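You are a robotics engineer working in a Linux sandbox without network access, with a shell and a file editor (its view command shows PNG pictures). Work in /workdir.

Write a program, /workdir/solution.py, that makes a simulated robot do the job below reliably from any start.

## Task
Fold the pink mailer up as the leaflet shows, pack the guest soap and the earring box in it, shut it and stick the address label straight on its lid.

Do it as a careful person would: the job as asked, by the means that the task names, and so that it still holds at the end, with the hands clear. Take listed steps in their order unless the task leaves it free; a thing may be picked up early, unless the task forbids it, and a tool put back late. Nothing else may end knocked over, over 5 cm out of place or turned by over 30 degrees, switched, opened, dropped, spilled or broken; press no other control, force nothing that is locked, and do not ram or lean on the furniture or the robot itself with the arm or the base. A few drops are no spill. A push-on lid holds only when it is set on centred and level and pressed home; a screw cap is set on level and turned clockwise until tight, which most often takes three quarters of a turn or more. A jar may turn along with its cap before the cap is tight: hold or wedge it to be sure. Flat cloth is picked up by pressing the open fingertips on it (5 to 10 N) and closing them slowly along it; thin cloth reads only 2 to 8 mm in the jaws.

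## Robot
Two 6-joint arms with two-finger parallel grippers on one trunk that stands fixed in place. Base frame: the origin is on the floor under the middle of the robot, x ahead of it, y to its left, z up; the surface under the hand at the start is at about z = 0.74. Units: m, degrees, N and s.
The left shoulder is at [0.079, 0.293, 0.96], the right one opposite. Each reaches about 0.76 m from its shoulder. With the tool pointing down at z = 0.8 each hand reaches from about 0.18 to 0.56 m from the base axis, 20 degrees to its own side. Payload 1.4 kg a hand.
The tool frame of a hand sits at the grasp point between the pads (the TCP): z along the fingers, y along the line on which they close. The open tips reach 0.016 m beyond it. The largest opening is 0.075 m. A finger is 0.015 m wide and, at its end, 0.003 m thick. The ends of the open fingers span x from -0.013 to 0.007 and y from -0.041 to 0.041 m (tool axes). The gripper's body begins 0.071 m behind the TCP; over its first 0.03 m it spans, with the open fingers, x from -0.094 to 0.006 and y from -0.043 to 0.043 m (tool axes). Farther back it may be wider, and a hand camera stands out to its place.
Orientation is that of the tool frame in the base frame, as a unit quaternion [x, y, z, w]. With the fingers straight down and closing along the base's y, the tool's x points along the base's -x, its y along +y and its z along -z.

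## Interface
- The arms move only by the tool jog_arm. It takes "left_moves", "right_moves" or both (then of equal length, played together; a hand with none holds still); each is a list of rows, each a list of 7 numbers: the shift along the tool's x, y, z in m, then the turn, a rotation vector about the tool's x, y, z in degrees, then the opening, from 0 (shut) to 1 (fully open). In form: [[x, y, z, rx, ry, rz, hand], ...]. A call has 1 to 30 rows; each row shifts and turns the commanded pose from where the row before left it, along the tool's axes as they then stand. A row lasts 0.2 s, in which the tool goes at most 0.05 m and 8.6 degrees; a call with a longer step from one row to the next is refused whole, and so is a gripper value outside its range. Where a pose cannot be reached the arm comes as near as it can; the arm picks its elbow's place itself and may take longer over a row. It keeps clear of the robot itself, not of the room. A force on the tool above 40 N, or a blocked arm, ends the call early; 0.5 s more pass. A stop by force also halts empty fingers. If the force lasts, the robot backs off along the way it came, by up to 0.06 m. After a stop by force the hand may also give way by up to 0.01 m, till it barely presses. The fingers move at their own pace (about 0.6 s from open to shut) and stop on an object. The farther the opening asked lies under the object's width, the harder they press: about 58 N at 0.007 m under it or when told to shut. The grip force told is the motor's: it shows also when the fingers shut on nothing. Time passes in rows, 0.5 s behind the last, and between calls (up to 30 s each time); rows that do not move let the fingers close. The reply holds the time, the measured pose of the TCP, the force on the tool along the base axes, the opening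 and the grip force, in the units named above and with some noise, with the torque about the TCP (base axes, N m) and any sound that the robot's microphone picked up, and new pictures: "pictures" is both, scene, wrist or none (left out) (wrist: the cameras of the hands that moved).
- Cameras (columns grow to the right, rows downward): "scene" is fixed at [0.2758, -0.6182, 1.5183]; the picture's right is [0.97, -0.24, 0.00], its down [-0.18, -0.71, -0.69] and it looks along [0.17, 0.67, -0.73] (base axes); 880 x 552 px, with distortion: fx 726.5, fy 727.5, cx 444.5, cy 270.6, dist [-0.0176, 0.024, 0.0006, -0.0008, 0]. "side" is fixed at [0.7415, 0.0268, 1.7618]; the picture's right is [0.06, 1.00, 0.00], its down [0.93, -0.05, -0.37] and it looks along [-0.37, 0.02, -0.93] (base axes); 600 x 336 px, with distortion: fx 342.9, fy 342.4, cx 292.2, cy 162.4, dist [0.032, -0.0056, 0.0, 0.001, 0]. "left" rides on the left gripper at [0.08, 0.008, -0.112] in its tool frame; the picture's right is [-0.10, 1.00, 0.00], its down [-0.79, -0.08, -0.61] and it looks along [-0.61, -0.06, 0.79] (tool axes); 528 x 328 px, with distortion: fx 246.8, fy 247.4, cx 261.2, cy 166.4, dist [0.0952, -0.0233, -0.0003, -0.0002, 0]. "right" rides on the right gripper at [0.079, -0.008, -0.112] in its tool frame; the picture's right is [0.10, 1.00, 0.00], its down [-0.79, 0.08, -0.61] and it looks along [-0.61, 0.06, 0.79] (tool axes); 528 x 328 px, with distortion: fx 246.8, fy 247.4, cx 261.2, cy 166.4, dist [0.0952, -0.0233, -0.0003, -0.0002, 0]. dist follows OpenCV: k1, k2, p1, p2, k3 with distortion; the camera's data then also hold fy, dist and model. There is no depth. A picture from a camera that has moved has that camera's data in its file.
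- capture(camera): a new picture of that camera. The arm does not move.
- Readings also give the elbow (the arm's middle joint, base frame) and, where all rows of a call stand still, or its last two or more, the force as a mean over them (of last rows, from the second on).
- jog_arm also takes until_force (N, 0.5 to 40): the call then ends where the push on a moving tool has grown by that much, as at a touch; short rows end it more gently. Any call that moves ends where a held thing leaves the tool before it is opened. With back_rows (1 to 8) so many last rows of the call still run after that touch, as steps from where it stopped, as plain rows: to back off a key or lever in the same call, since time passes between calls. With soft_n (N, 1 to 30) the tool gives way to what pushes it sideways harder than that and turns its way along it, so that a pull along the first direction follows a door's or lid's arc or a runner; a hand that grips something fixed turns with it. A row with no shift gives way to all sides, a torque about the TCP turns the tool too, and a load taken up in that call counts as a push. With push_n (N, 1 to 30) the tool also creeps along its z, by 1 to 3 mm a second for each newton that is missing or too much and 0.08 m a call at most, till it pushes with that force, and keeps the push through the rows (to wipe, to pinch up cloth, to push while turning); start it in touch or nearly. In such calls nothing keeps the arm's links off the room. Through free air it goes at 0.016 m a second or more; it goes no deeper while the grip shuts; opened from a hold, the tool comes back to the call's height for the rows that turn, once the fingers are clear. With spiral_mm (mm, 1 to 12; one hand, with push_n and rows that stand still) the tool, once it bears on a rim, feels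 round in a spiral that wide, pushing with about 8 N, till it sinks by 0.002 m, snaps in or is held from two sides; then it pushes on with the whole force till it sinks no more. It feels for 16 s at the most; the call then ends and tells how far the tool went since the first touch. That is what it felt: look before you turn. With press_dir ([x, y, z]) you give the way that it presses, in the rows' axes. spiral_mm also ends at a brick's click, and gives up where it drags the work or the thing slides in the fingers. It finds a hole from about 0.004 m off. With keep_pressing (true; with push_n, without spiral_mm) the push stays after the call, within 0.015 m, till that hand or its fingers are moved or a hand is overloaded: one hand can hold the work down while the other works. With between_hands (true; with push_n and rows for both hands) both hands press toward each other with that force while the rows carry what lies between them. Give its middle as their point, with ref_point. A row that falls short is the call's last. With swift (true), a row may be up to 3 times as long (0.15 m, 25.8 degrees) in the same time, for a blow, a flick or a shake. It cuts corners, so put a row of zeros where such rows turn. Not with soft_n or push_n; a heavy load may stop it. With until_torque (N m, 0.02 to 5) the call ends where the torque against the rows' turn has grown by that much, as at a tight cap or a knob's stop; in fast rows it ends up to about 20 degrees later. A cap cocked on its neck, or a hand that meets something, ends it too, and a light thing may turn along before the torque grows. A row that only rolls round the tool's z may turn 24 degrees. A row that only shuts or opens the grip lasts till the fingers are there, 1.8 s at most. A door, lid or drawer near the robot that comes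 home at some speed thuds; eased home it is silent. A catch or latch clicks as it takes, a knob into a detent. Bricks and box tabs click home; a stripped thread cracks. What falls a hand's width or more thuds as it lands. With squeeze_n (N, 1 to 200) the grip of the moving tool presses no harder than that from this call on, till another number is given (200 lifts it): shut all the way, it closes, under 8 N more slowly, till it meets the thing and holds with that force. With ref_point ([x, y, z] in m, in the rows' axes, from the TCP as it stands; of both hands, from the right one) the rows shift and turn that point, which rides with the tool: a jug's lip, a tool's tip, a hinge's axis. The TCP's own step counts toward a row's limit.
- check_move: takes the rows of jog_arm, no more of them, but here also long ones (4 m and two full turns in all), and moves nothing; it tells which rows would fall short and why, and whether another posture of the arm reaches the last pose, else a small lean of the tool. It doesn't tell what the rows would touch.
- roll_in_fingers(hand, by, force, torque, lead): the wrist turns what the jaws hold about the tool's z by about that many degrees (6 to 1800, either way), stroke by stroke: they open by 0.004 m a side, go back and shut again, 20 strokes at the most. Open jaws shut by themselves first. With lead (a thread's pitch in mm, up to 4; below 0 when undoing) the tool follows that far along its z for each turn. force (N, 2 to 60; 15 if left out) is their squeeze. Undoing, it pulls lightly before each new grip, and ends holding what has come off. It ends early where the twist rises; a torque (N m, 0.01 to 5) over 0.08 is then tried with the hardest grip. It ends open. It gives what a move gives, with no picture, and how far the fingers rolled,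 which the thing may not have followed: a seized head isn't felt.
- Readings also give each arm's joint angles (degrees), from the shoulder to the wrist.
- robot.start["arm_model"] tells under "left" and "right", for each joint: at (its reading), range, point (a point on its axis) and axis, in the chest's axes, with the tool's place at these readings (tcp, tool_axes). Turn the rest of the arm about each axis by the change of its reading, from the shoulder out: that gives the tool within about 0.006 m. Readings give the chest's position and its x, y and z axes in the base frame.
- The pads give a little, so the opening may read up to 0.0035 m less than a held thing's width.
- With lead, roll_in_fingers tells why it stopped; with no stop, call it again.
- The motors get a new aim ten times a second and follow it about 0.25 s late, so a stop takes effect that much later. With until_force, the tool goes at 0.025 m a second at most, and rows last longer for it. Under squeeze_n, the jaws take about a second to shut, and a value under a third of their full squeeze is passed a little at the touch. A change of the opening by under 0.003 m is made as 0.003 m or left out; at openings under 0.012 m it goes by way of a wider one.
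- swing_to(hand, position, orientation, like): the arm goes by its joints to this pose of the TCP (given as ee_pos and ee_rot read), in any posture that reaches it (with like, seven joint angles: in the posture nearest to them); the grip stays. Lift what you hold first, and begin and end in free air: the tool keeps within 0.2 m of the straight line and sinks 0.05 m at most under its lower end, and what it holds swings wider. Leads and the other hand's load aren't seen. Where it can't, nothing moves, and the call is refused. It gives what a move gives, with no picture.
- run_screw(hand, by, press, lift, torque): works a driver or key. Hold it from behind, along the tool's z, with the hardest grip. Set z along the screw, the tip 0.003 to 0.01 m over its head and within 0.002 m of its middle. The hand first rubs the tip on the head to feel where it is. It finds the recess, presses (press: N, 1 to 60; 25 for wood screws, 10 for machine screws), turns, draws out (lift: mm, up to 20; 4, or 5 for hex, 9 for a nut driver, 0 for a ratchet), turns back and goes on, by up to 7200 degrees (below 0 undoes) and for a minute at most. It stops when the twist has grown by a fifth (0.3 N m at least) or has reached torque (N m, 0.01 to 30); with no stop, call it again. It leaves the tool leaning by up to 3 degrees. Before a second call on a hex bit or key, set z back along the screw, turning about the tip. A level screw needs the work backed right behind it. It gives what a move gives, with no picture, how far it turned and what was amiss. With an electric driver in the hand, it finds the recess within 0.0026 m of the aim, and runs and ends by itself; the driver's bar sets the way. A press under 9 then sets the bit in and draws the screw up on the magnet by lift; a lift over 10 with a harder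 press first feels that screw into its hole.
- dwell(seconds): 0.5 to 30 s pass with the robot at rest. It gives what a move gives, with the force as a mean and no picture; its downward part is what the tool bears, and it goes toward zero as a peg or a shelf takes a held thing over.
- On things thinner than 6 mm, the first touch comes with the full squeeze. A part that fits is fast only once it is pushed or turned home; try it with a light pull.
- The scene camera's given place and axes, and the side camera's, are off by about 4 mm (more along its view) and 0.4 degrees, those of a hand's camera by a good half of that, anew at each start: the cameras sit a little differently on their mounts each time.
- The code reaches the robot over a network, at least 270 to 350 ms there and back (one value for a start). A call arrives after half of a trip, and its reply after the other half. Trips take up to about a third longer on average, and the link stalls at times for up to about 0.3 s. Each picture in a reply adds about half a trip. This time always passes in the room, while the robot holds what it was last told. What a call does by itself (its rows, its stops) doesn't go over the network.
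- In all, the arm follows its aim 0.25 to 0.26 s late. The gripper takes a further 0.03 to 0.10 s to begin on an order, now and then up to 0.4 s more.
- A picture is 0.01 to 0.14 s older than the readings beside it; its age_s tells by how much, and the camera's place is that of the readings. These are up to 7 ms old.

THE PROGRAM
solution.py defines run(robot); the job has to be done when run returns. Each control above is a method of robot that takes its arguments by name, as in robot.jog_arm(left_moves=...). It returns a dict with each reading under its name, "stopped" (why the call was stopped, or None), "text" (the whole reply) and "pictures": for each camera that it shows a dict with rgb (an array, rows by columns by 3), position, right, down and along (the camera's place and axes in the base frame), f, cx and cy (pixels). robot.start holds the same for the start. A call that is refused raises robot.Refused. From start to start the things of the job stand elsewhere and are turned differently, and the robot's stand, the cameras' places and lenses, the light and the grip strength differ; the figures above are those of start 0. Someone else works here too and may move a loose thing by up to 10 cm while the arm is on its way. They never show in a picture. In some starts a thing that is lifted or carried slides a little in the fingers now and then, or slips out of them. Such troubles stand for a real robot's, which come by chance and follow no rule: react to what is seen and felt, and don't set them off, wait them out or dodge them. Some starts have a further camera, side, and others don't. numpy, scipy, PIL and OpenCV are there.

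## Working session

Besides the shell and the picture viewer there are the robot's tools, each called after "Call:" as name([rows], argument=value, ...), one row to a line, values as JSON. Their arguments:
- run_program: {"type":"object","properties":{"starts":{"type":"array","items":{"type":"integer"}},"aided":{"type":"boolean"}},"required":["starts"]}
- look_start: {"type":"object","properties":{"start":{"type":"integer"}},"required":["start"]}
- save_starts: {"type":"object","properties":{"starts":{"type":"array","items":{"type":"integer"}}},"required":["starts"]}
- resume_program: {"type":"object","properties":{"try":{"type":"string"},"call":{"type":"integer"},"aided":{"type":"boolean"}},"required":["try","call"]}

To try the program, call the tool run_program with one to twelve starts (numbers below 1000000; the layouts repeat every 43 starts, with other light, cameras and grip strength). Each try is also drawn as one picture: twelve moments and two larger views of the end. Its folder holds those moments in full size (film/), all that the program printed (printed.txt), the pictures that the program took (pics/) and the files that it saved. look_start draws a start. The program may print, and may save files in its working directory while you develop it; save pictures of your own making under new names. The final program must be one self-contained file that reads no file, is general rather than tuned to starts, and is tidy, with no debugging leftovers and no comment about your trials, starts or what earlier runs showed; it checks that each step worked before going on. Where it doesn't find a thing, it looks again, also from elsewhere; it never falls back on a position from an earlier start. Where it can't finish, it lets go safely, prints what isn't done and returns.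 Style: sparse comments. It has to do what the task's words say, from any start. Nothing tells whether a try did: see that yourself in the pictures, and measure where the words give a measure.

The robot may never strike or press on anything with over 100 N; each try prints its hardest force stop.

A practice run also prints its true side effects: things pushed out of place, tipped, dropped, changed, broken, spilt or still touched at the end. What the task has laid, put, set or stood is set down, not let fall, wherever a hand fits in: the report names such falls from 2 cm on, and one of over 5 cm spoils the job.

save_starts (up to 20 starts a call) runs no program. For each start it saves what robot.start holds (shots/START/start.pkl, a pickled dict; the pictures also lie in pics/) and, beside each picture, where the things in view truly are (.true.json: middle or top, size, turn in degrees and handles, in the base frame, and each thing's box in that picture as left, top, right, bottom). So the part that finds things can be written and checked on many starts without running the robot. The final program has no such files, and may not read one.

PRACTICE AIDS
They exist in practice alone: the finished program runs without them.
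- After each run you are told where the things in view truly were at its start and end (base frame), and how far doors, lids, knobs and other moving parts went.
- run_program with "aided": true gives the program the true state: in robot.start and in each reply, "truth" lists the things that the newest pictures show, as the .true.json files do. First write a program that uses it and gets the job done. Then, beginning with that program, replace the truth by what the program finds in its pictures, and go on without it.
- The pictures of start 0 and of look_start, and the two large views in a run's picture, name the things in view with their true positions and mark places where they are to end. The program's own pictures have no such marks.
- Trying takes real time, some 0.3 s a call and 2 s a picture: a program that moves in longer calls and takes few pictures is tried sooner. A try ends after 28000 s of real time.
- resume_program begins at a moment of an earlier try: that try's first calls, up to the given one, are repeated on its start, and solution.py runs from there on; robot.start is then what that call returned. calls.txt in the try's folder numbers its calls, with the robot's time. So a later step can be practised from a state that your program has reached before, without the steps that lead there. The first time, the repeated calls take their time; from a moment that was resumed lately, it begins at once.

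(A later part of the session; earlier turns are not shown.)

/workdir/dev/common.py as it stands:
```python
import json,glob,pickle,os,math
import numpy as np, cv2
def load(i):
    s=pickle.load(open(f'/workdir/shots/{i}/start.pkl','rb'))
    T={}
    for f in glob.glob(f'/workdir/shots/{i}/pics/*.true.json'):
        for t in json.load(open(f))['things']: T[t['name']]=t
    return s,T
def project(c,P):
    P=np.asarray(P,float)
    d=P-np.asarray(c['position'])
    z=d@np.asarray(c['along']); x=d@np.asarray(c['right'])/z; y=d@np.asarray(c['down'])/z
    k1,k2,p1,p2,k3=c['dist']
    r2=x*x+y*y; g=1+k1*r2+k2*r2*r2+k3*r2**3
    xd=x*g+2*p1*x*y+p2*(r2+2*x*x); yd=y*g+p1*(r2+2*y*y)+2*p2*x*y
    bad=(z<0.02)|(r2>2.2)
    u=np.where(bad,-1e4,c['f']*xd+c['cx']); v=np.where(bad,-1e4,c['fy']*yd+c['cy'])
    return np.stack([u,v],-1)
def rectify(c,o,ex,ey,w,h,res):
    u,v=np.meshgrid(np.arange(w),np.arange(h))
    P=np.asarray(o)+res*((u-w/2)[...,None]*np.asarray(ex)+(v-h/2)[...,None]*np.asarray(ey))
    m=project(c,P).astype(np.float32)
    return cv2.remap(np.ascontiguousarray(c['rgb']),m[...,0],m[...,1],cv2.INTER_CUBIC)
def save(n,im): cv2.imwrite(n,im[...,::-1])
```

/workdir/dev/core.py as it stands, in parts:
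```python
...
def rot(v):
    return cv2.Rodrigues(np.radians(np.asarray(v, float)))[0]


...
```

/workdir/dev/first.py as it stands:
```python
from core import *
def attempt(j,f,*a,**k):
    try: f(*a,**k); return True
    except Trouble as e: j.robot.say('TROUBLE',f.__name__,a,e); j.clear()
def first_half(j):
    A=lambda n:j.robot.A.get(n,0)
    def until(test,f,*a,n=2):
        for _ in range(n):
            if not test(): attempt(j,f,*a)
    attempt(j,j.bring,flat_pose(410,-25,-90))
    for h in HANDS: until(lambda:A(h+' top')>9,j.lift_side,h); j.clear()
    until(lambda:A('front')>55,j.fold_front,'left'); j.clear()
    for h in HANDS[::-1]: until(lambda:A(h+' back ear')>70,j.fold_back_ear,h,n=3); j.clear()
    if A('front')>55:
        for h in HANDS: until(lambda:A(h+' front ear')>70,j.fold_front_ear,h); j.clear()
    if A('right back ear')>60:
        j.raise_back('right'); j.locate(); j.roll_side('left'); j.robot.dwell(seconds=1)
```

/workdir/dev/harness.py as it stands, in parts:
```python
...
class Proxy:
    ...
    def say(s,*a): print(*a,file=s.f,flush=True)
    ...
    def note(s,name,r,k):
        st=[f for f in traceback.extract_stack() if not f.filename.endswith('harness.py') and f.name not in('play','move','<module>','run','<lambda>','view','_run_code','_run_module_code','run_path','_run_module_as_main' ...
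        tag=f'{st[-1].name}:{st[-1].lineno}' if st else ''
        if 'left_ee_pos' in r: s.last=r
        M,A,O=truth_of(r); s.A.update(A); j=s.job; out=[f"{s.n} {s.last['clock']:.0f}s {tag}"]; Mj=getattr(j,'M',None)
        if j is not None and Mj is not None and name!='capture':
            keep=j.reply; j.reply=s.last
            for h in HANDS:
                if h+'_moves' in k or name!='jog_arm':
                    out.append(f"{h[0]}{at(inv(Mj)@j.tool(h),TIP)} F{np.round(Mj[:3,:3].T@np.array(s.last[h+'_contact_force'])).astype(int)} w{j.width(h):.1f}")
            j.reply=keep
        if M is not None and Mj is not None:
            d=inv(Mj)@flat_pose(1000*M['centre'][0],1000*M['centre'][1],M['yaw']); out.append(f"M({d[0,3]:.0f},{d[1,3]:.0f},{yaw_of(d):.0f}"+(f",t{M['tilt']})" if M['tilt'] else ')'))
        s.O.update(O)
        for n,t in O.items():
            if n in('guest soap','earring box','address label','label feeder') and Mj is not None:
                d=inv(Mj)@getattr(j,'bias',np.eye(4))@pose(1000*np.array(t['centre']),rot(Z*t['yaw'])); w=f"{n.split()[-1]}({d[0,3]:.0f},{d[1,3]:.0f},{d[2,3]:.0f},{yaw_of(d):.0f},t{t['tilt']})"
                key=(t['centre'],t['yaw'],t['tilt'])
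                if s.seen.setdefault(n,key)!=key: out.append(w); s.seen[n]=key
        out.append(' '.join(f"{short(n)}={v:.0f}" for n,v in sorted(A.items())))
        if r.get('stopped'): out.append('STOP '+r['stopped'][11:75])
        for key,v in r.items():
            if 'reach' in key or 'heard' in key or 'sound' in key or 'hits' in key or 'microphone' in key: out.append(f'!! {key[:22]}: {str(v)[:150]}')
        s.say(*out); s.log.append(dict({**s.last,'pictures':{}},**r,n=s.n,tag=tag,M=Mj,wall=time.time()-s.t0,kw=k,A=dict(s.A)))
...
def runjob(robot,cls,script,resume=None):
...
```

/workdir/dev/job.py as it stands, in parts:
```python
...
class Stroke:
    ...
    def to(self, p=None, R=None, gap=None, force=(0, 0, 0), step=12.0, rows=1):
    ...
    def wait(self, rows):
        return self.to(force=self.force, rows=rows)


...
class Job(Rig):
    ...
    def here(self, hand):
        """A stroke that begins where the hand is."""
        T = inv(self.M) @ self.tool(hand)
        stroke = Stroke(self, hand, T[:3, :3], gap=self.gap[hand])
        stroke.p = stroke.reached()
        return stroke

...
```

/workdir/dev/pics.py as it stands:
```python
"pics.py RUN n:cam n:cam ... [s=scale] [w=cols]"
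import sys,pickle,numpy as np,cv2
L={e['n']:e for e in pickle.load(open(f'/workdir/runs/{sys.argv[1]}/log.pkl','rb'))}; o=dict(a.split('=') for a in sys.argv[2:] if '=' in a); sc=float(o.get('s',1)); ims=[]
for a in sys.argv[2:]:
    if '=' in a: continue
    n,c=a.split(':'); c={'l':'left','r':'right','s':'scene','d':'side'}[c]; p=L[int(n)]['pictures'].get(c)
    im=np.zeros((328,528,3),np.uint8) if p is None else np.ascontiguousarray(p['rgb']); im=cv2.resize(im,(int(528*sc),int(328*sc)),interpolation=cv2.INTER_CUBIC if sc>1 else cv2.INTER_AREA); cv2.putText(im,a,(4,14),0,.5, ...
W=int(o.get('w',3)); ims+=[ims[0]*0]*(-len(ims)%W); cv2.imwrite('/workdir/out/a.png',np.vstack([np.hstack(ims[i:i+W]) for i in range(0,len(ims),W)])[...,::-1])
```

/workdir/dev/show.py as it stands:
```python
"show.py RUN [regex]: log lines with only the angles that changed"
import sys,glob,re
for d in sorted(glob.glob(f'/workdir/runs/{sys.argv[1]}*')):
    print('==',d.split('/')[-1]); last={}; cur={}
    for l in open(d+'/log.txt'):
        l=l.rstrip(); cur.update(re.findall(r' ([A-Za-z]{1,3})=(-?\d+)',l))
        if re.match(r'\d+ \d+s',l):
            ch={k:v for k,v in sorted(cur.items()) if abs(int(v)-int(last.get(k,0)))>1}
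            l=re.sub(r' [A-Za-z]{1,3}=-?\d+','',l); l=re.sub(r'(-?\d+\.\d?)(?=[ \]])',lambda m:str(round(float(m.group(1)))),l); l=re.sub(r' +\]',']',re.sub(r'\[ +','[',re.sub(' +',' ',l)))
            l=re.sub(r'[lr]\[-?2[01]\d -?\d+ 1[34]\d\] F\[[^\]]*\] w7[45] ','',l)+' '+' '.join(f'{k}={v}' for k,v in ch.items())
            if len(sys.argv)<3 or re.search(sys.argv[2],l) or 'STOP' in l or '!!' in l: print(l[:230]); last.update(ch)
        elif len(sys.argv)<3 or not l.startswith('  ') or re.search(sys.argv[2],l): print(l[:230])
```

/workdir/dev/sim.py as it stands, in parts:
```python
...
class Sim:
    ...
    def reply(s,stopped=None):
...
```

```bash
cd /workdir; python3 dev/show.py 030 | awk '/^==/ || /roll/ || /yaw/ || $1>=6' | cut -c1-190
```

```text
== 030_start20
6 23s script:20 r[-2 -19 82] F[0 -3 3] w25 M(-321,-32,-23) 
7 25s script:21 r[-1 -20 77] F[-2 -2 3] w25 M(-321,-32,-23) 
8 28s script:22 r[-1 -20 76] F[-1 -2 3] w0 M(-321,-32,-23) label(-0,-0,78,-0,t0) 
9 30s script:27 r[-2 -20 76] F[-4 -7 5] w0 M(-321,-32,-23) 
   roll 4 [  0. -47. -24.]
10 31s script:27 r[-1 -20 76] F[-4 -5 1] w0 M(-321,-32,-23) 
   roll 7 [  4. -78. -19.]
11 33s script:27 r[-1 -20 76] F[-4 -7 2] w0 M(-321,-32,-23) 
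   roll 10 [   1. -114.  -30.]
12 34s script:27 r[-1 -20 76] F[-4 -7 4] w1 M(-321,-32,-23) feeder(-0,50,38,-0,t0) 
   roll 13 [  -7. -128.  -27.]
13 36s script:27 r[-1 -20 77] F[-2 -6 2] w1 M(-321,-32,-23) label(1,0,79,-0,t1) feeder(1,50,39,-0,t1) 
   roll 16 [  -4. -133.    5.]
14 38s script:27 r[1 -19 79] F[-1 -5 2] w1 M(-321,-32,-23) label(4,0,80,-0,t3) feeder(2,50,41,-0,t3) 
   roll 19 [   2. -140.   12.]
15 39s script:27 r[-2 -19 80] F[-2 -3 3] w0 M(-321,-32,-23) label(4,-5,87,-2,t52) feeder(1,50,37,-0,t0) 
   roll 22 [  7. -10.  -3.]
16 42s script:32 r[0 -20 97] F[2 2 -3] w0 M(-321,-32,-23) label(4,-2,90,-2,t23) 
17 44s script:32 r[0 -29 122] F[1 2 -3] w0 M(-321,-32,-23) label(2,-10,116,-2,t23) 
   yaw -30
18 47s script:39 r[-2 -21 47] F[0 -1 3] w0 M(7,-5,-56) label(-0,-4,34,-2,t29) 
19 49s script:40 r[-3 -20 31] F[-2 -2 2] w0 M(7,-5,-56) label(1,-3,18,-2,t27) 
20 51s script:40 r[-3 -20 20] F[0 -1 3] w0 M(7,-5,-56) label(1,-2,12,-2,t12) 
21 53s script:40 r[-2 -20 13] F[-2 -2 4] w0 M(7,-4,-56) label(1,-0,9,-2,t5) 
22 56s script:41 l[-30 22 6] F[-7 1 14] w0 r[-1 -19 13] F[-2 -4 10] w0 M(7,-3,-56) label(1,-0,9,-2,t6) 
23 58s script:42 r[-1 -18 16] F[0 1 -1] w8 M(7,-3,-56) label(2,-1,9,-2,t0) 
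24 60s script:43 r[0 -28 14] F[0 3 -3] w8 M(7,-3,-56) label(2,-1,5,-2,t0) 
25 62s script:43 r[0 -53 13] F[1 2 -2] w8 M(7,-3,-56) 
26 65s script:43 r[2 -82 13] F[-1 1 -4] w8 M(7,-3,-56) 
27 67s script:44 r[0 -80 74] F[1 1 -4] w8 M(7,-3,-56) 
28 69s script:45 l[-22 22 65] F[5 -1 -2] w0 M(7,-3,-56) label(2,-1,4,-2,t0) 
29 70s clear:178 l[-18 22 112] F[1 1 -2] w0 M(7,-3,-56) 
30 72s clear:178 r[-1 -79 111] F[2 1 -3] w8 M(7,-3,-56) 
31 75s clear:179 l[-137 163 143] F[2 1 -2] w75 r[71 -193 142] F[0 -1 -1] w75 M(7,-3,-56) 
32 75s script:46 M(7,-3,-56) 
wall 491
== 030_start33
6 23s script:20 r[-7 -23 77] F[5 0 -3] w24 M(-429,102,-27) 
7 24s script:21 r[-8 -22 77] F[2 -1 -2] w24 M(-429,102,-27) 
8 27s script:22 r[-7 -21 80] F[-3 -1 0] w0 M(-429,102,-27) label(-0,0,80,0,t0) 
9 29s script:27 r[-8 -22 80] F[7 2 -6] w0 M(-429,102,-27) label(-1,-1,80,-1,t0) feeder(-0,50,38,-1,t0) 
   roll 4 [-2. 82. 23.]
10 30s script:27 r[-10 -22 82] F[6 3 -9] w0 M(-429,102,-27) label(-3,-1,82,-1,t2) feeder(-1,49,39,-1,t2) 
   roll 7 [-3. 93.  8.]
11 32s script:27 r[-12 -23 84] F[3 2 -8] w0 M(-429,102,-27) label(-6,-1,84,-1,t4) feeder(-2,49,42,-1,t4) 
   roll 10 [-2. 95. 23.]
12 33s script:27 r[-14 -23 85] F[4 4 -9] w0 M(-429,102,-27) label(-8,-1,86,-1,t5) feeder(-3,49,43,-1,t5) 
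   roll 13 [ -3. 109. -20.]
13 35s script:27 r[-16 -23 86] F[1 3 -9] w0 M(-429,102,-27) label(-11,-0,88,-1,t8) feeder(-5,49,45,-1,t7) 
   roll 16 [ -1. 109.  -5.]
14 36s script:27 r[-18 -24 88] F[3 4 -11] w0 M(-429,102,-27) label(-14,-1,90,-1,t10) feeder(-6,49,47,-1,t10) 
   roll 19 [-14. 115.  17.]
15 38s script:27 r[-20 -24 90] F[2 4 -9] w0 M(-429,102,-27) label(-15,-2,91,0,t12) feeder(-6,49,49,0,t12) 
   roll 22 [-15. 122.  11.]
16 40s script:27 r[-21 -25 91] F[2 4 -8] w0 M(-429,102,-27) label(-18,-2,93,0,t15) feeder(-7,47,51,0,t15) 
   roll 25 [-17. 117.  17.]
17 41s script:27 r[-22 -26 92] F[2 4 -10] w0 M(-429,102,-27) label(-20,-4,95,1,t17) feeder(-8,47,54,1,t17) 
   roll 28 [-19. 117.  20.]
18 44s script:32 r[1 -24 83] F[-2 3 -7] w0 M(-429,102,-27) label(7,-3,82,2,t1) feeder(7,48,39,2,t1) 
19 46s script:32 r[1 -36 100] F[6 2 -14] w0 M(-429,102,-27) label(6,-15,95,3,t7) feeder(6,30,47,3,t7) 
   yaw -30
20 51s script:39 r[2 -10 80] F[9 -14 15] w0 M(-201,95,-39) soap(-247,290,9,-138,t0) box(-376,142,9,138,t0) label(18,17,81,-7,t2) feeder(24,66,39,-7,t2) 
21 53s script:40 r[1 -9 77] F[9 -15 18] w0 M(-202,97,-39) soap(-248,291,9,-138,t0) box(-378,143,9,140,t0) label(16,18,80,-7,t2) feeder(22,67,39,-7,t2) 
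22 54s script:40 r[-1 -8 75] F[10 -18 22] w0 M(-204,99,-39) soap(-250,293,9,-139,t0) box(-379,143,9,141,t0) label(15,19,79,-8,t2) feeder(20,68,39,-8,t2) 
23 56s script:40 r[-2 -8 74] F[9 -16 23] w0 M(-204,99,-39) soap(-250,293,9,-139,t0) label(14,20,79,-8,t2) 
24 59s script:41 l[-22 30 82] F[-6 -2 5] w0 r[0 -6 81] F[2 -3 3] w0 M(-204,99,-39) soap(-251,292,9,-139,t0) feeder(21,69,39,-8,t2) STOP row 7 (left hand): the force on the tool passed its li
Traceback (most recent call last):
  File "/workdir/dev/harness.py", line 89, in runjob
    try: script(j)
         ~~~~~~^^^
  File "solution.py", line 41, in script
    pin=j.pin('left',(-28,22),6,lean=30,tilt=0,heading=-30); j.run(pin,st.wait(1),pictures='wrist')
                                                             ~~~~~^^^^^^^^^^^^^^^^^^^^^^^^^^^^^^^^^
  File "/workdir/dev/job.py", line 152, in run
    return self.play(paths, gaps, **options)
           ~~~~~~~~~^^^^^^^^^^^^^^^^^^^^^^^^
  File "/workdir/dev/core.py", line 536, in play
    raise Blocked(why)
core.Blocked: stopped in row 7 (left hand): the force on the tool passed its limit at 47 N (the readings are from after the stop); the commanded pose is now the measured one
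wall 436
== 030_start38
6 23s script:20 r[-7 -22 80] F[0 -2 2] w24 M(-322,-131,-0) 
7 25s script:21 r[-7 -21 80] F[0 -2 3] w24 M(-322,-131,-0) 
8 27s script:22 r[-6 -21 79] F[0 -2 1] w0 M(-322,-131,-0) label(-0,1,80,-0,t0) 
9 28s script:27 r[-4 -21 79] F[-2 -6 4] w0 M(-322,-131,-0) 
   roll 4 [ -7. -75. -31.]
10 30s script:27 r[-4 -22 79] F[-1 -4 4] w0 M(-322,-131,-0) 
   roll 7 [ -15. -103.   -7.]
11 32s script:27 r[-3 -22 80] F[-1 -5 4] w0 M(-322,-131,-0) label(1,0,80,-0,t1) feeder(1,51,38,-0,t1) 
   roll 10 [ -17. -131.   -1.]
12 33s script:27 r[-1 -22 82] F[1 -5 2] w1 M(-322,-131,-0) label(4,1,82,-0,t3) feeder(2,50,40,-0,t3) 
   roll 13 [  -6. -134.   17.]
13 35s script:27 r[-1 -21 90] F[0 -1 3] w0 M(-322,-131,-0) label(3,2,88,-2,t17) feeder(0,49,37,-0,t0) 
   roll 16 [-6. -5. -2.]
14 37s script:32 r[-6 -20 103] F[1 1 -4] w0 M(-322,-131,-0) label(1,1,102,-2,t7) 
15 39s script:32 r[-4 -32 126] F[0 3 -3] w0 M(-322,-131,-0) label(1,-10,126,-2,t6) 
   yaw -30
16 42s script:39 r[-6 -23 46] F[0 -2 3] w0 M(5,7,-54) label(6,0,46,-3,t3) 
17 44s script:40 r[-6 -23 30] F[1 -1 4] w0 M(5,7,-54) label(6,0,29,-2,t3) 
18 46s script:40 r[-7 -22 19] F[0 -2 3] w0 M(5,7,-54) label(4,2,18,-2,t3) 
19 48s script:40 r[-5 -19 16] F[-1 -2 8] w0 M(7,11,-54) label(6,5,15,-2,t5) 
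20 51s script:41 l[-27 20 5] F[-3 -1 12] w0 r[-4 -18 16] F[1 0 4] w0 M(7,11,-54) label(7,6,14,-2,t18) 
21 53s script:42 r[-4 -20 15] F[0 1 -3] w8 M(7,11,-54) label(7,4,10,-3,t10) 
22 55s script:43 r[1 -30 15] F[-1 1 -4] w8 M(7,11,-54) label(7,4,8,-4,t9) 
23 57s script:43 r[9 -51 15] F[-1 1 -3] w8 M(7,11,-54) label(7,3,6,-4,t5) 
24 60s script:43 r[18 -76 14] F[-2 2 -2] w8 M(7,11,-54) 
25 61s script:44 r[19 -78 75] F[-1 1 -4] w8 M(7,11,-54) 
26 63s script:45 l[-23 21 62] F[1 0 -2] w0 M(8,12,-54) label(7,4,4,-4,t0) 
27 65s clear:178 l[-18 22 107] F[0 0 -2] w0 M(8,12,-54) 
28 66s clear:178 r[20 -77 112] F[0 2 -4] w8 M(8,12,-54) 
29 70s clear:179 l[-184 108 138] F[-1 0 -1] w74 r[134 -159 142] F[-2 -2 -1] w75 M(8,12,-54) 
30 70s script:46 M(8,12,-54) 
wall 451
== 030_start4
6 24s script:20 r[1 -18 83] F[0 -1 3] w24 M(-285,-154,-1) label(0,-0,77,-0,t0) 
7 25s script:21 r[-1 -20 78] F[1 -1 3] w24 M(-285,-154,-1) label(0,-0,75,-0,t0) 
8 27s script:22 r[-1 -20 78] F[2 -6 2] w0 M(-285,-154,-1) label(0,-0,80,-0,t0) 
9 29s script:27 r[-1 -20 79] F[2 2 0] w0 M(-285,-154,-1) 
   roll 4 [ 3. 64. 30.]
10 30s script:27 r[-1 -20 79] F[1 5 -3] w0 M(-285,-154,-1) 
   roll 7 [ 0. 95.  8.]
11 32s script:27 r[-1 -20 79] F[-1 5 -3] w0 M(-285,-154,-1) feeder(0,49,38,-0,t0) 
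   roll 10 [  2. 116.  -7.]
12 34s script:27 r[-3 -20 81] F[-1 3 -7] w1 M(-285,-154,-1) label(-2,-0,81,-0,t2) feeder(-1,50,39,-0,t2) 
   roll 13 [ -3. 127. -26.]
13 36s script:27 r[-5 -21 82] F[-1 3 -5] w1 M(-285,-154,-1) label(-5,-0,83,-0,t4) feeder(-2,50,41,-0,t3) 
   roll 16 [-13. 126. -11.]
14 37s script:27 r[-7 -20 84] F[0 -3 -2] w1 M(-285,-154,-1) label(-7,0,84,-0,t6) feeder(-4,49,43,-0,t6) 
   roll 19 [  0. 132. -20.]
15 39s script:27 r[-8 -20 86] F[1 -4 -2] w1 M(-285,-154,-1) label(-10,-0,85,-0,t7) feeder(-5,50,45,-0,t7) 
   roll 22 [ -2. 128.  -8.]
16 40s script:27 r[-10 -19 87] F[1 -6 -1] w2 M(-285,-154,-1) label(-12,0,86,-0,t9) feeder(-6,50,47,-0,t9) 
   roll 25 [ 13. 133. -13.]
17 42s script:27 r[-11 -19 88] F[1 -6 0] w2 M(-285,-154,-1) label(-14,1,87,1,t11) feeder(-7,51,48,1,t11) 
   roll 28 [  4. 138. -18.]
18 44s script:32 r[8 -26 81] F[-1 7 -9] w0 M(-285,-154,-1) label(9,-6,81,2,t0) feeder(7,44,37,2,t0) 
19 46s script:32 r[11 -48 83] F[0 3 -14] w0 M(-285,-154,-1) label(12,-30,82,2,t0) feeder(9,20,38,2,t0) 
   yaw -45
20 51s script:39 r[33 -3 87] F[1 -24 18] w0 M(-98,57,-53) box(-255,141,9,-52,t0) label(75,6,88,-76,t16) feeder(121,3,53,-76,t16) 
21 53s script:40 r[33 0 83] F[2 -23 18] w0 M(-98,61,-52) box(-258,141,9,-51,t0) label(76,10,83,-76,t13) feeder(122,8,50,-76,t13) 
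22 54s script:40 r[33 1 80] F[3 -26 19] w0 M(-98,62,-51) box(-259,141,9,-51,t0) label(76,12,81,-76,t11) feeder(122,11,48,-76,t11) 
23 56s script:40 r[33 2 78] F[2 -27 19] w0 M(-98,64,-51) soap(-180,291,9,-170,t0) box(-260,140,9,-50,t0) label(76,12,79,-76,t9) feeder(122,12,47,-76,t9) 
24 60s script:41 l[-29 19 4] F[-2 0 12] w0 r[33 2 78] F[3 -24 18] w0 M(-98,64,-50) label(77,13,79,-76,t9) 
25 62s script:42 r[4 -18 18] F[-1 -1 2] w8 M(-99,63,-49) box(-264,137,9,-53,t0) label(72,1,75,-77,t0) feeder(121,12,37,-77,t0) 
26 64s script:43 r[3 -29 12] F[0 1 -3] w8 M(-99,63,-49) 
27 66s script:43 r[2 -53 12] F[0 2 -4] w8 M(-99,63,-49) 
28 68s script:43 r[2 -80 11] F[0 2 -4] w8 M(-99,63,-49) 
29 70s script:44 r[2 -80 73] F[0 1 -5] w8 M(-99,63,-49) 
30 72s script:45 l[-22 22 65] F[1 1 -3] w0 M(-99,63,-49) 
31 74s clear:178 l[-17 25 110] F[1 0 -3] w0 M(-99,63,-49) 
32 75s clear:178 r[4 -78 112] F[0 1 -3] w8 M(-99,63,-49) 
33 79s clear:179 l[-173 121 141] F[0 1 -2] w75 r[120 -167 141] F[-1 -3 1] w75 M(-99,63,-49) 
34 79s script:46 M(-99,63,-49) 
wall 541
```

```bash
cd /workdir; python3 dev/pics.py 030_start20 8:r 14:r 15:r 17:r 18:r 22:l 24:l 28:l 22:r s=1 w=3; cp out/a.png out/b.png; python3 dev/pics.py 030_start38 8:r 12:r 13:r 15:r 16:r 20:l 22:l 26:l 20:r s=1 w=3
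```

```text
(no output)
```

View /workdir/out/b.png

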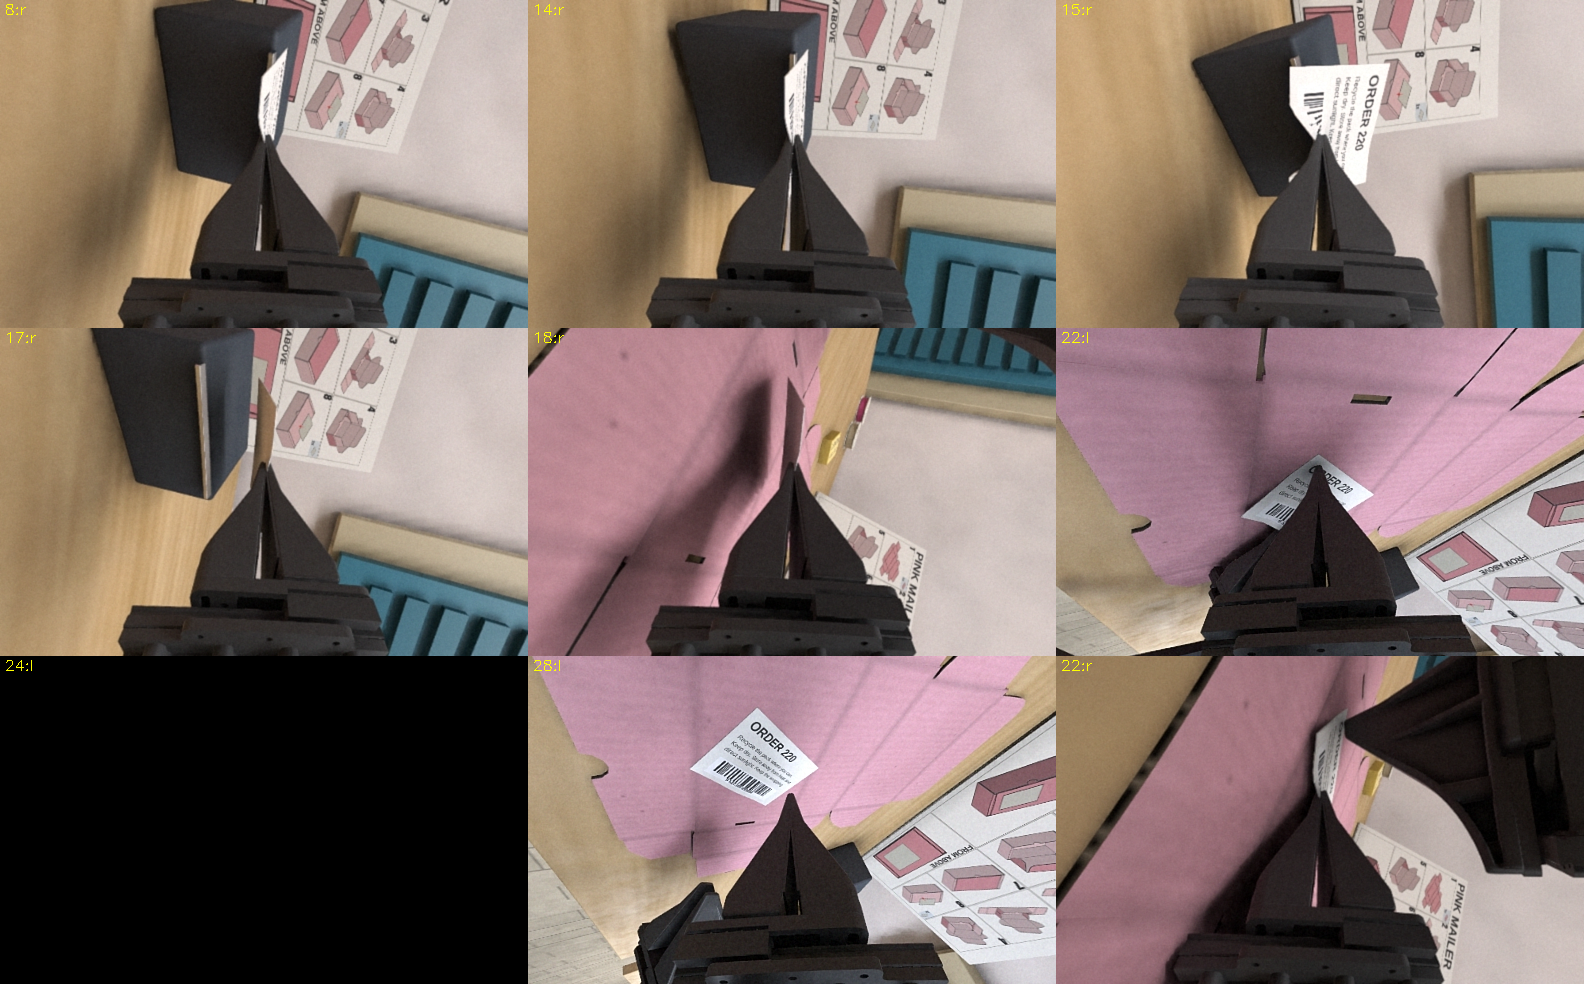

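View /workdir/out/a.png

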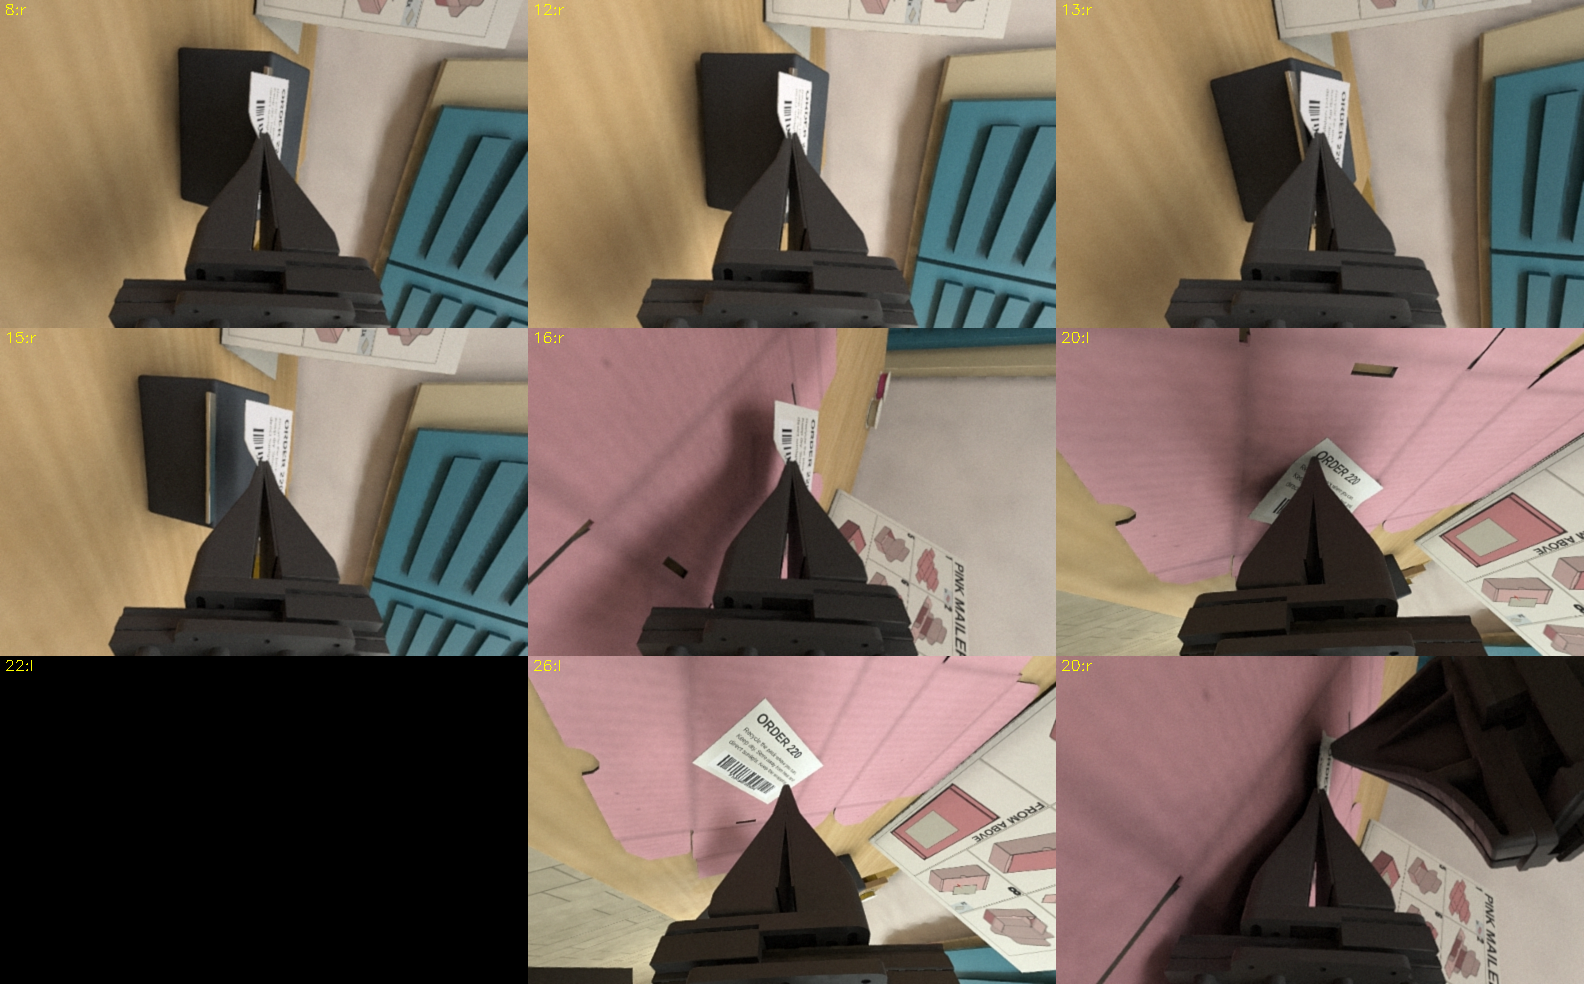

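```bash
cd /workdir; for r in 028 029; do python3 dev/show.py $r | awk '/^==/ || ($1>=7 && $1<=17)' | sed -E 's/ M\([^)]*\)//; s/ script:[0-9]+//' | cut -c1-130; done; ls runs/028_start20 runs/029_start20
```

```text
== 028_start20
7 25s r[0 -18 78] F[-2 -3 2] w26 
8 28s r[0 -18 79] F[0 -6 4] w0 label(0,0,78,-0,t0) 
9 30s r[2 -20 80] F[4 9 -7] w0 label(-0,-1,78,-1,t0) 
10 32s r[2 -28 82] F[0 12 -10] w0 label(-1,-9,79,-1,t0) 
11 35s r[1 -45 84] F[1 9 -15] w0 label(-2,-26,80,-2,t0) 
12 38s r[0 -49 102] F[3 7 -18] w0 label(-2,-31,95,-2,t9) 
13 42s r[22 -6 89] F[3 -19 12] w0 soap(35,305,10,87,t0) box(-349,174,10,-31,t0) label(46,11,89,-43,t11) 
14 44s r[19 -2 83] F[4 -21 15] w0 box(-356,176,10,-30,t0) label(45,15,85,-45,t7) 
15 47s r[18 2 79] F[2 -20 16] w0 box(-359,177,10,-29,t0) label(45,18,83,-47,t5) 
16 49s r[18 5 77] F[2 -23 16] w0 soap(35,305,10,86,t0) box(-362,177,10,-28,t0) label(44,20,81,-48,t3) 
17 52s l[-29 20 5] F[-5 -1 11] w0 box(-363,177,10,-28,t0) label(43,21,81,-48,t3) 
== 028_start33
7 24s r[14 -20 72] F[5 0 -3] w26 
8 27s r[14 -18 77] F[3 0 1] w0 label(-2,-9,84,1,t65) 
9 29s r[15 -20 83] F[-2 0 -2] w0 label(-3,-6,89,1,t53) 
10 31s r[15 -27 94] F[1 1 -4] w0 label(-3,-13,100,1,t53) 
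11 34s r[15 -35 115] F[1 0 -2] w0 label(-2,-22,121,1,t53) 
12 36s r[15 -36 145] F[1 1 -2] w0 label(-2,-22,151,1,t53) 
13 40s r[15 -23 57] F[0 -2 4] w0 label(-2,-8,59,3,t46) 
14 43s r[15 -21 33] F[0 0 3] w0 label(-2,-8,35,3,t46) 
15 45s r[15 -21 21] F[0 -1 4] w0 label(-1,-9,28,3,t43) 
16 47s r[14 -19 12] F[1 -2 5] w0 label(-2,-6,22,3,t37) 
17 51s l[-29 19 5] F[-1 -1 12] w0 label(-2,-7,22,2,t36) 
== 028_start38
7 24s r[3 -20 77] F[0 -3 2] w26 
8 27s r[3 -19 81] F[3 -13 10] w0 label(-0,1,81,0,t0) 
9 29s r[5 -20 82] F[0 11 -8] w0 label(-0,0,81,0,t0) 
10 31s r[7 -31 84] F[-1 9 -13] w0 label(3,-12,82,-1,t0) 
11 34s r[9 -53 88] F[1 7 -17] w0 label(5,-34,84,-1,t1) 
12 36s r[10 -57 113] F[1 2 -16] w0 label(7,-39,103,-1,t13) 
13 40s r[33 -4 98] F[5 -2 -3] w0 box(-262,116,9,46,t0) label(71,7,95,-72,t30) STOP row 14 (right hand): the force on the tool pass
== 028_start4
7 26s r[2 -18 80] F[0 -2 2] w26 
8 29s r[1 -19 77] F[0 -1 -1] w0 label(0,-0,80,-0,t0) 
9 31s r[0 -24 78] F[-3 11 -9] w0 label(1,-4,80,-0,t0) 
10 33s r[2 -33 79] F[-1 9 -11] w0 label(3,-14,80,1,t0) 
11 36s r[6 -51 81] F[0 7 -17] w1 label(7,-32,81,1,t0) 
12 39s r[7 -58 101] F[-1 5 -18] w2 label(9,-40,98,-0,t10) 
13 42s r[36 -18 102] F[-1 0 -4] w0 box(-221,126,9,-61,t0) label(99,-30,96,-88,t44) STOP row 13 (right hand): the force on the tool
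== 029_start106
7 25s r[34 -20 74] F[-2 -2 3] w24 
8 27s r[34 -19 75] F[-4 -5 4] w0 label(0,-0,77,-0,t0) 
9 29s r[36 -21 76] F[1 11 0] w0 label(-0,-1,77,-0,t0) feeder(0,49,37,-0,t0) 
10 31s r[36 -29 75] F[-2 16 1] w0 label(0,-7,76,-1,t3) feeder(1,45,40,-1,t3) 
11 34s r[37 -45 76] F[0 14 0] w0 label(2,-22,77,-3,t0) feeder(5,28,37,-3,t0) 
12 36s r[39 -58 76] F[-2 15 1] w0 label(4,-35,77,-3,t0) feeder(6,15,37,-3,t0) 
13 38s r[39 -60 76] F[0 13 -3] w0 label(4,-38,77,-3,t0) feeder(6,13,37,-3,t0) 
14 40s r[39 -62 77] F[1 11 -7] w0 label(4,-39,77,-3,t0) feeder(7,11,37,-3,t0) 
15 42s r[38 -63 78] F[0 10 -10] w0 label(4,-41,77,-3,t0) feeder(7,9,37,-3,t0) 
== 029_start149
7 25s r[0 -19 74] F[-1 -2 2] w24 
8 27s r[0 -19 75] F[-2 -2 3] w0 label(-0,0,78,0,t0) 
9 29s r[1 -19 74] F[-5 -3 6] w0 label(-0,0,77,0,t0) 
10 30s r[1 -19 74] F[-5 -4 6] w0 
11 32s r[1 -19 76] F[2 7 0] w0 label(-0,0,78,0,t0) 
12 34s turn:27 r[0 -19 75] F[-3 -5 4] w0 label(-0,0,77,0,t0) 
13 36s turn:27 r[0 -19 78] F[0 -1 4] w0 label(3,-3,85,-1,t35) feeder(1,50,37,0,t0) 
14 39s turn:27 r[6 -21 73] F[1 1 -3] w0 label(8,-7,83,-1,t50) 
15 41s turn:27 r[4 -20 72] F[-1 -3 3] w0 label(6,-6,82,-2,t54) 
16 43s r[24 -20 75] F[-2 -2 3] w0 label(25,-1,78,-2,t2) 
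17 46s r[1 -22 67] F[2 2 -4] w0 label(4,-10,75,-1,t61) 
== 029_start192
7 25s r[0 -25 77] F[-1 -2 3] w24 
8 28s r[0 -25 76] F[0 -1 1] w0 label(0,-0,77,-0,t0) 
9 30s r[5 -49 81] F[0 10 -10] w0 label(1,-21,79,4,t0) feeder(-3,29,37,4,t0) 
== 029_start20
7 25s r[-1 -20 74] F[-2 -2 3] w25 
8 28s r[-1 -19 75] F[0 -4 2] w0 label(0,0,77,0,t0) 
9 30s r[2 -22 75] F[1 13 0] w0 label(-0,-1,76,-1,t0) feeder(0,49,37,0,t0) 
10 32s r[2 -31 75] F[0 12 0] w0 label(1,-9,76,-3,t0) feeder(3,41,37,-3,t0) 
11 34s r[4 -45 75] F[0 13 1] w0 label(2,-23,76,-3,t0) feeder(4,27,37,-3,t0) 
12 37s r[4 -59 75] F[0 13 -1] w0 label(3,-37,76,-3,t0) feeder(5,13,37,-3,t0) 
13 39s r[4 -61 75] F[-1 8 0] w0 label(3,-39,77,-3,t0) feeder(5,11,37,-3,t0) 
14 41s r[4 -62 76] F[0 9 -4] w0 label(4,-41,77,-3,t0) feeder(6,9,37,-3,t0) 
15 43s r[4 -63 77] F[1 8 -7] w0 label(3,-42,77,-3,t0) feeder(6,7,37,-3,t0) 
== 029_start235
7 25s r[0 -12 74] F[-1 -2 3] w24 
8 28s r[1 -12 74] F[-3 -4 2] w0 label(0,0,77,0,t0) 
9 30s r[0 -8 74] F[-1 -24 7] w0 label(1,2,77,0,t0) feeder(0,51,38,1,t0) 
10 33s r[2 -10 74] F[4 8 -1] w0 label(0,1,77,0,t0) feeder(0,51,37,0,t0) 
11 35s r[4 -16 74] F[1 18 -1] w0 label(1,-3,76,-1,t1) feeder(1,48,38,-1,t1) 
12 37s r[5 -32 74] F[1 13 0] w0 label(2,-20,77,-1,t0) feeder(2,30,37,-1,t0) 
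13 39s r[5 -34 74] F[-1 10 -1] w0 label(2,-21,77,-1,t0) feeder(2,29,37,-1,t0) 
14 41s r[4 -35 75] F[1 12 -3] w0 label(2,-22,77,-1,t0) feeder(2,28,37,-1,t0) 
15 43s r[4 -37 76] F[2 10 -5] w0 label(1,-25,78,-1,t0) feeder(2,25,37,-1,t0) 
== 029_start63
7 25s r[-1 -19 76] F[-1 -4 3] w24 
8 28s r[0 -19 75] F[0 -3 3] w0 label(0,-0,78,-0,t0) 
9 31s turn:27 r[-1 -19 78] F[-1 -4 -1] w0 label(0,-0,80,-0,t0) 
10 34s turn:27 r[-1 -17 81] F[3 0 -2] w0 label(0,-0,83,-0,t0) 
11 37s turn:27 r[-1 -16 83] F[-2 -3 -2] w0 label(0,-0,85,-0,t0) 
12 40s turn:27 r[0 -13 85] F[-4 -6 -1] w0 label(0,-0,86,-0,t0) 
13 42s r[0 -13 86] F[-2 -5 -2] w0 
14 44s r[2 -14 90] F[-2 -5 -4] w0 
15 46s r[3 -15 94] F[-6 -5 -14] w0 label(1,-0,87,-0,t0) feeder(1,50,38,-0,t0) 
runs/028_start20:
calls.txt
film
film.png
log.pkl
log.txt
pics
printed.txt
solution.py
states.pkl

runs/029_start20:
calls.txt
film
film.png
log.pkl
log.txt
pics
printed.txt
solution.py
states.pkl
```

```bash
cd /workdir; sed -n 7,32p runs/028_start33/solution.py | cut -c1-200; python3 dev/pics.py 028_start33 7:r 8:r 9:r 12:r 16:r 17:l s=1 w=3; grep -n "149" runs/029_start149/solution.py | cut -c1-250
```

```text
def grip(turn,pitch,side):
    z=rot(Z*turn)@(Y*cos(pitch)-Z*sin(pitch)); return facing(z,side*np.cross(z,Z))
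def script(j):
    turn,pitch,side,sq={20:(0,15,1,200),4:(0,22,1,15),38:(10,30,1,200),33:(30,20,1,200)}[startno()]
    j.find_blank(); j.calibrate(); j.lock(); M=j.M
    t=j.robot.O.get('address label') or common.load(startno())[1]['address label']
    j.M=L=j.bias@flat_pose(1000*t['centre'][0],1000*t['centre'][1],t['yaw'])
    R=grip(turn,pitch,side); p=vec(30*sin(turn),-19,75); z=R[:,2]
    j.run(Stroke(j,'right',upright(Y,25),gap=OPEN).arrive((0,-30,130),130),pictures='both')
    st=Stroke(j,'right',R,gap=26).arrive(p-40*z*(1,1,0),150); j.run(st,pictures='both')
    j.run(st.to(p,step=8),pictures='both')
    j.run(st.to(gap=0).wait(3),pictures='both',squeeze_n=sq)
    for d in ((0,-3,8),(0,-6,12),(0,-10,20),(0,0,30)): j.run(st.by(vec(*d),step=5).wait(1),pictures='both')
    R=grip(turn,max(pitch,25),side); p=vec(30*sin(turn),-19,0); j.M=flat_pose(M[0,3],M[1,3],-45-turn)
    st=Stroke(j,'right',R).arrive(p+Z*60,130); j.run(st,pictures='both')
    for h in (35,22,10): j.run(st.to(p+Z*h,step=6).wait(1),pictures='both')
    pin=j.pin('left',(-28,24),8,lean=30,tilt=0,heading=-30); j.run(pin,pictures='both')
    j.run(st.to(gap=10).by(Z*4).wait(1),pictures='both')
    for d in (12,25,30): j.run(st.by(-d*R[:,2]*(1,1,0),step=6).wait(1),pictures='both')
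    j.run(st.by(Z*60+X*70,step=25),pictures='both')
    j.run(pin.to().by(Z*60,step=20),pictures='both')
    j.run(j.pin('left',(0,-22),8,lean=30,tilt=0,heading=-30),pictures='both')
    j.clear(); j.robot.capture(camera='scene')
def run(robot): runjob(robot,J,script,RES)
11:    pitch,x,y,sq,acts={20:(6,0,-20,200,'back up'),63:(12,0,-20,200,'peel up'),106:(6,34,-20,200,'back up'),149:(12,0,-20,200,'down roll side up'),192:(10,0,-25,7,'jerk'),235:(8,0,-12,200,'fwd up')}[startno()]
```

View /workdir/out/a.png

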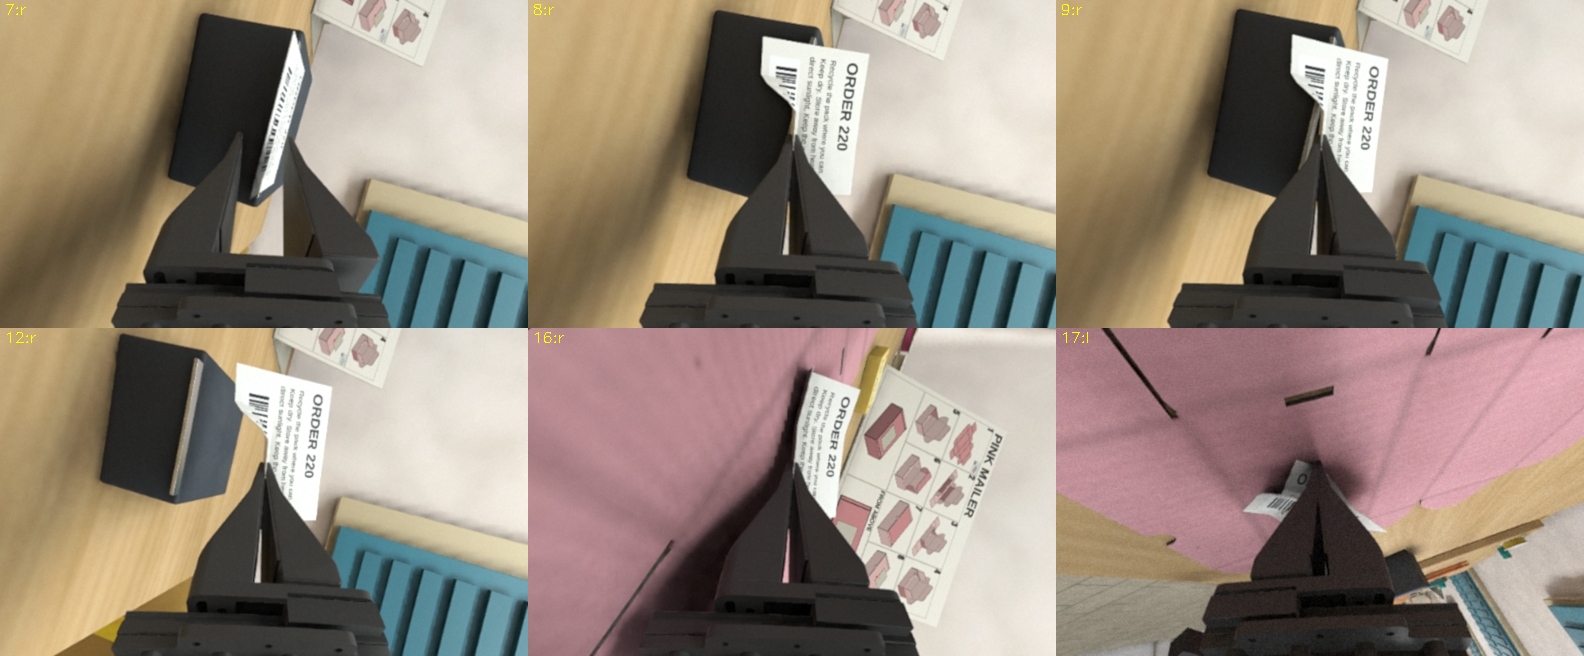

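```bash
cd /workdir; cat > solution.py <<'EOF'
import sys; sys.path.insert(0,'/workdir/dev')
from harness import *
from job import *
from first import *
RES=('030_start4',8)
class J(Aided,Job): pass
def script(j):
    st=j.here('right'); p0,R=st.p,st.R
    def go(s,tag):
        j.run(s.wait(1),pictures='none')
        j.robot.say('   ',tag,np.round(100*j.M[:3,:3].T@np.array(j.reply['right_moment'])))
        t=j.robot.O['address label']; f=j.robot.O.get('label feeder')
        return t['tilt']>8+(f['tilt'] if f else 0)
    for f in (8,16,24,32):
        if go(st.to(force=-Z*f,rows=2),f'down {f}'): return
    go(st.to(force=-Z*14,rows=2),'down 14')
    for a in range(6,30,3):
        if go(st.to(p0,rot(-Y*a)@R,force=-Z*14),f'roll -{a}'): return
def run(robot): runjob(robot,J,script,RES)
EOF
sed -i "s/        s.O.update(O)/        s.O.update(O)/" dev/harness.py; echo ok
```

```text
ok
```

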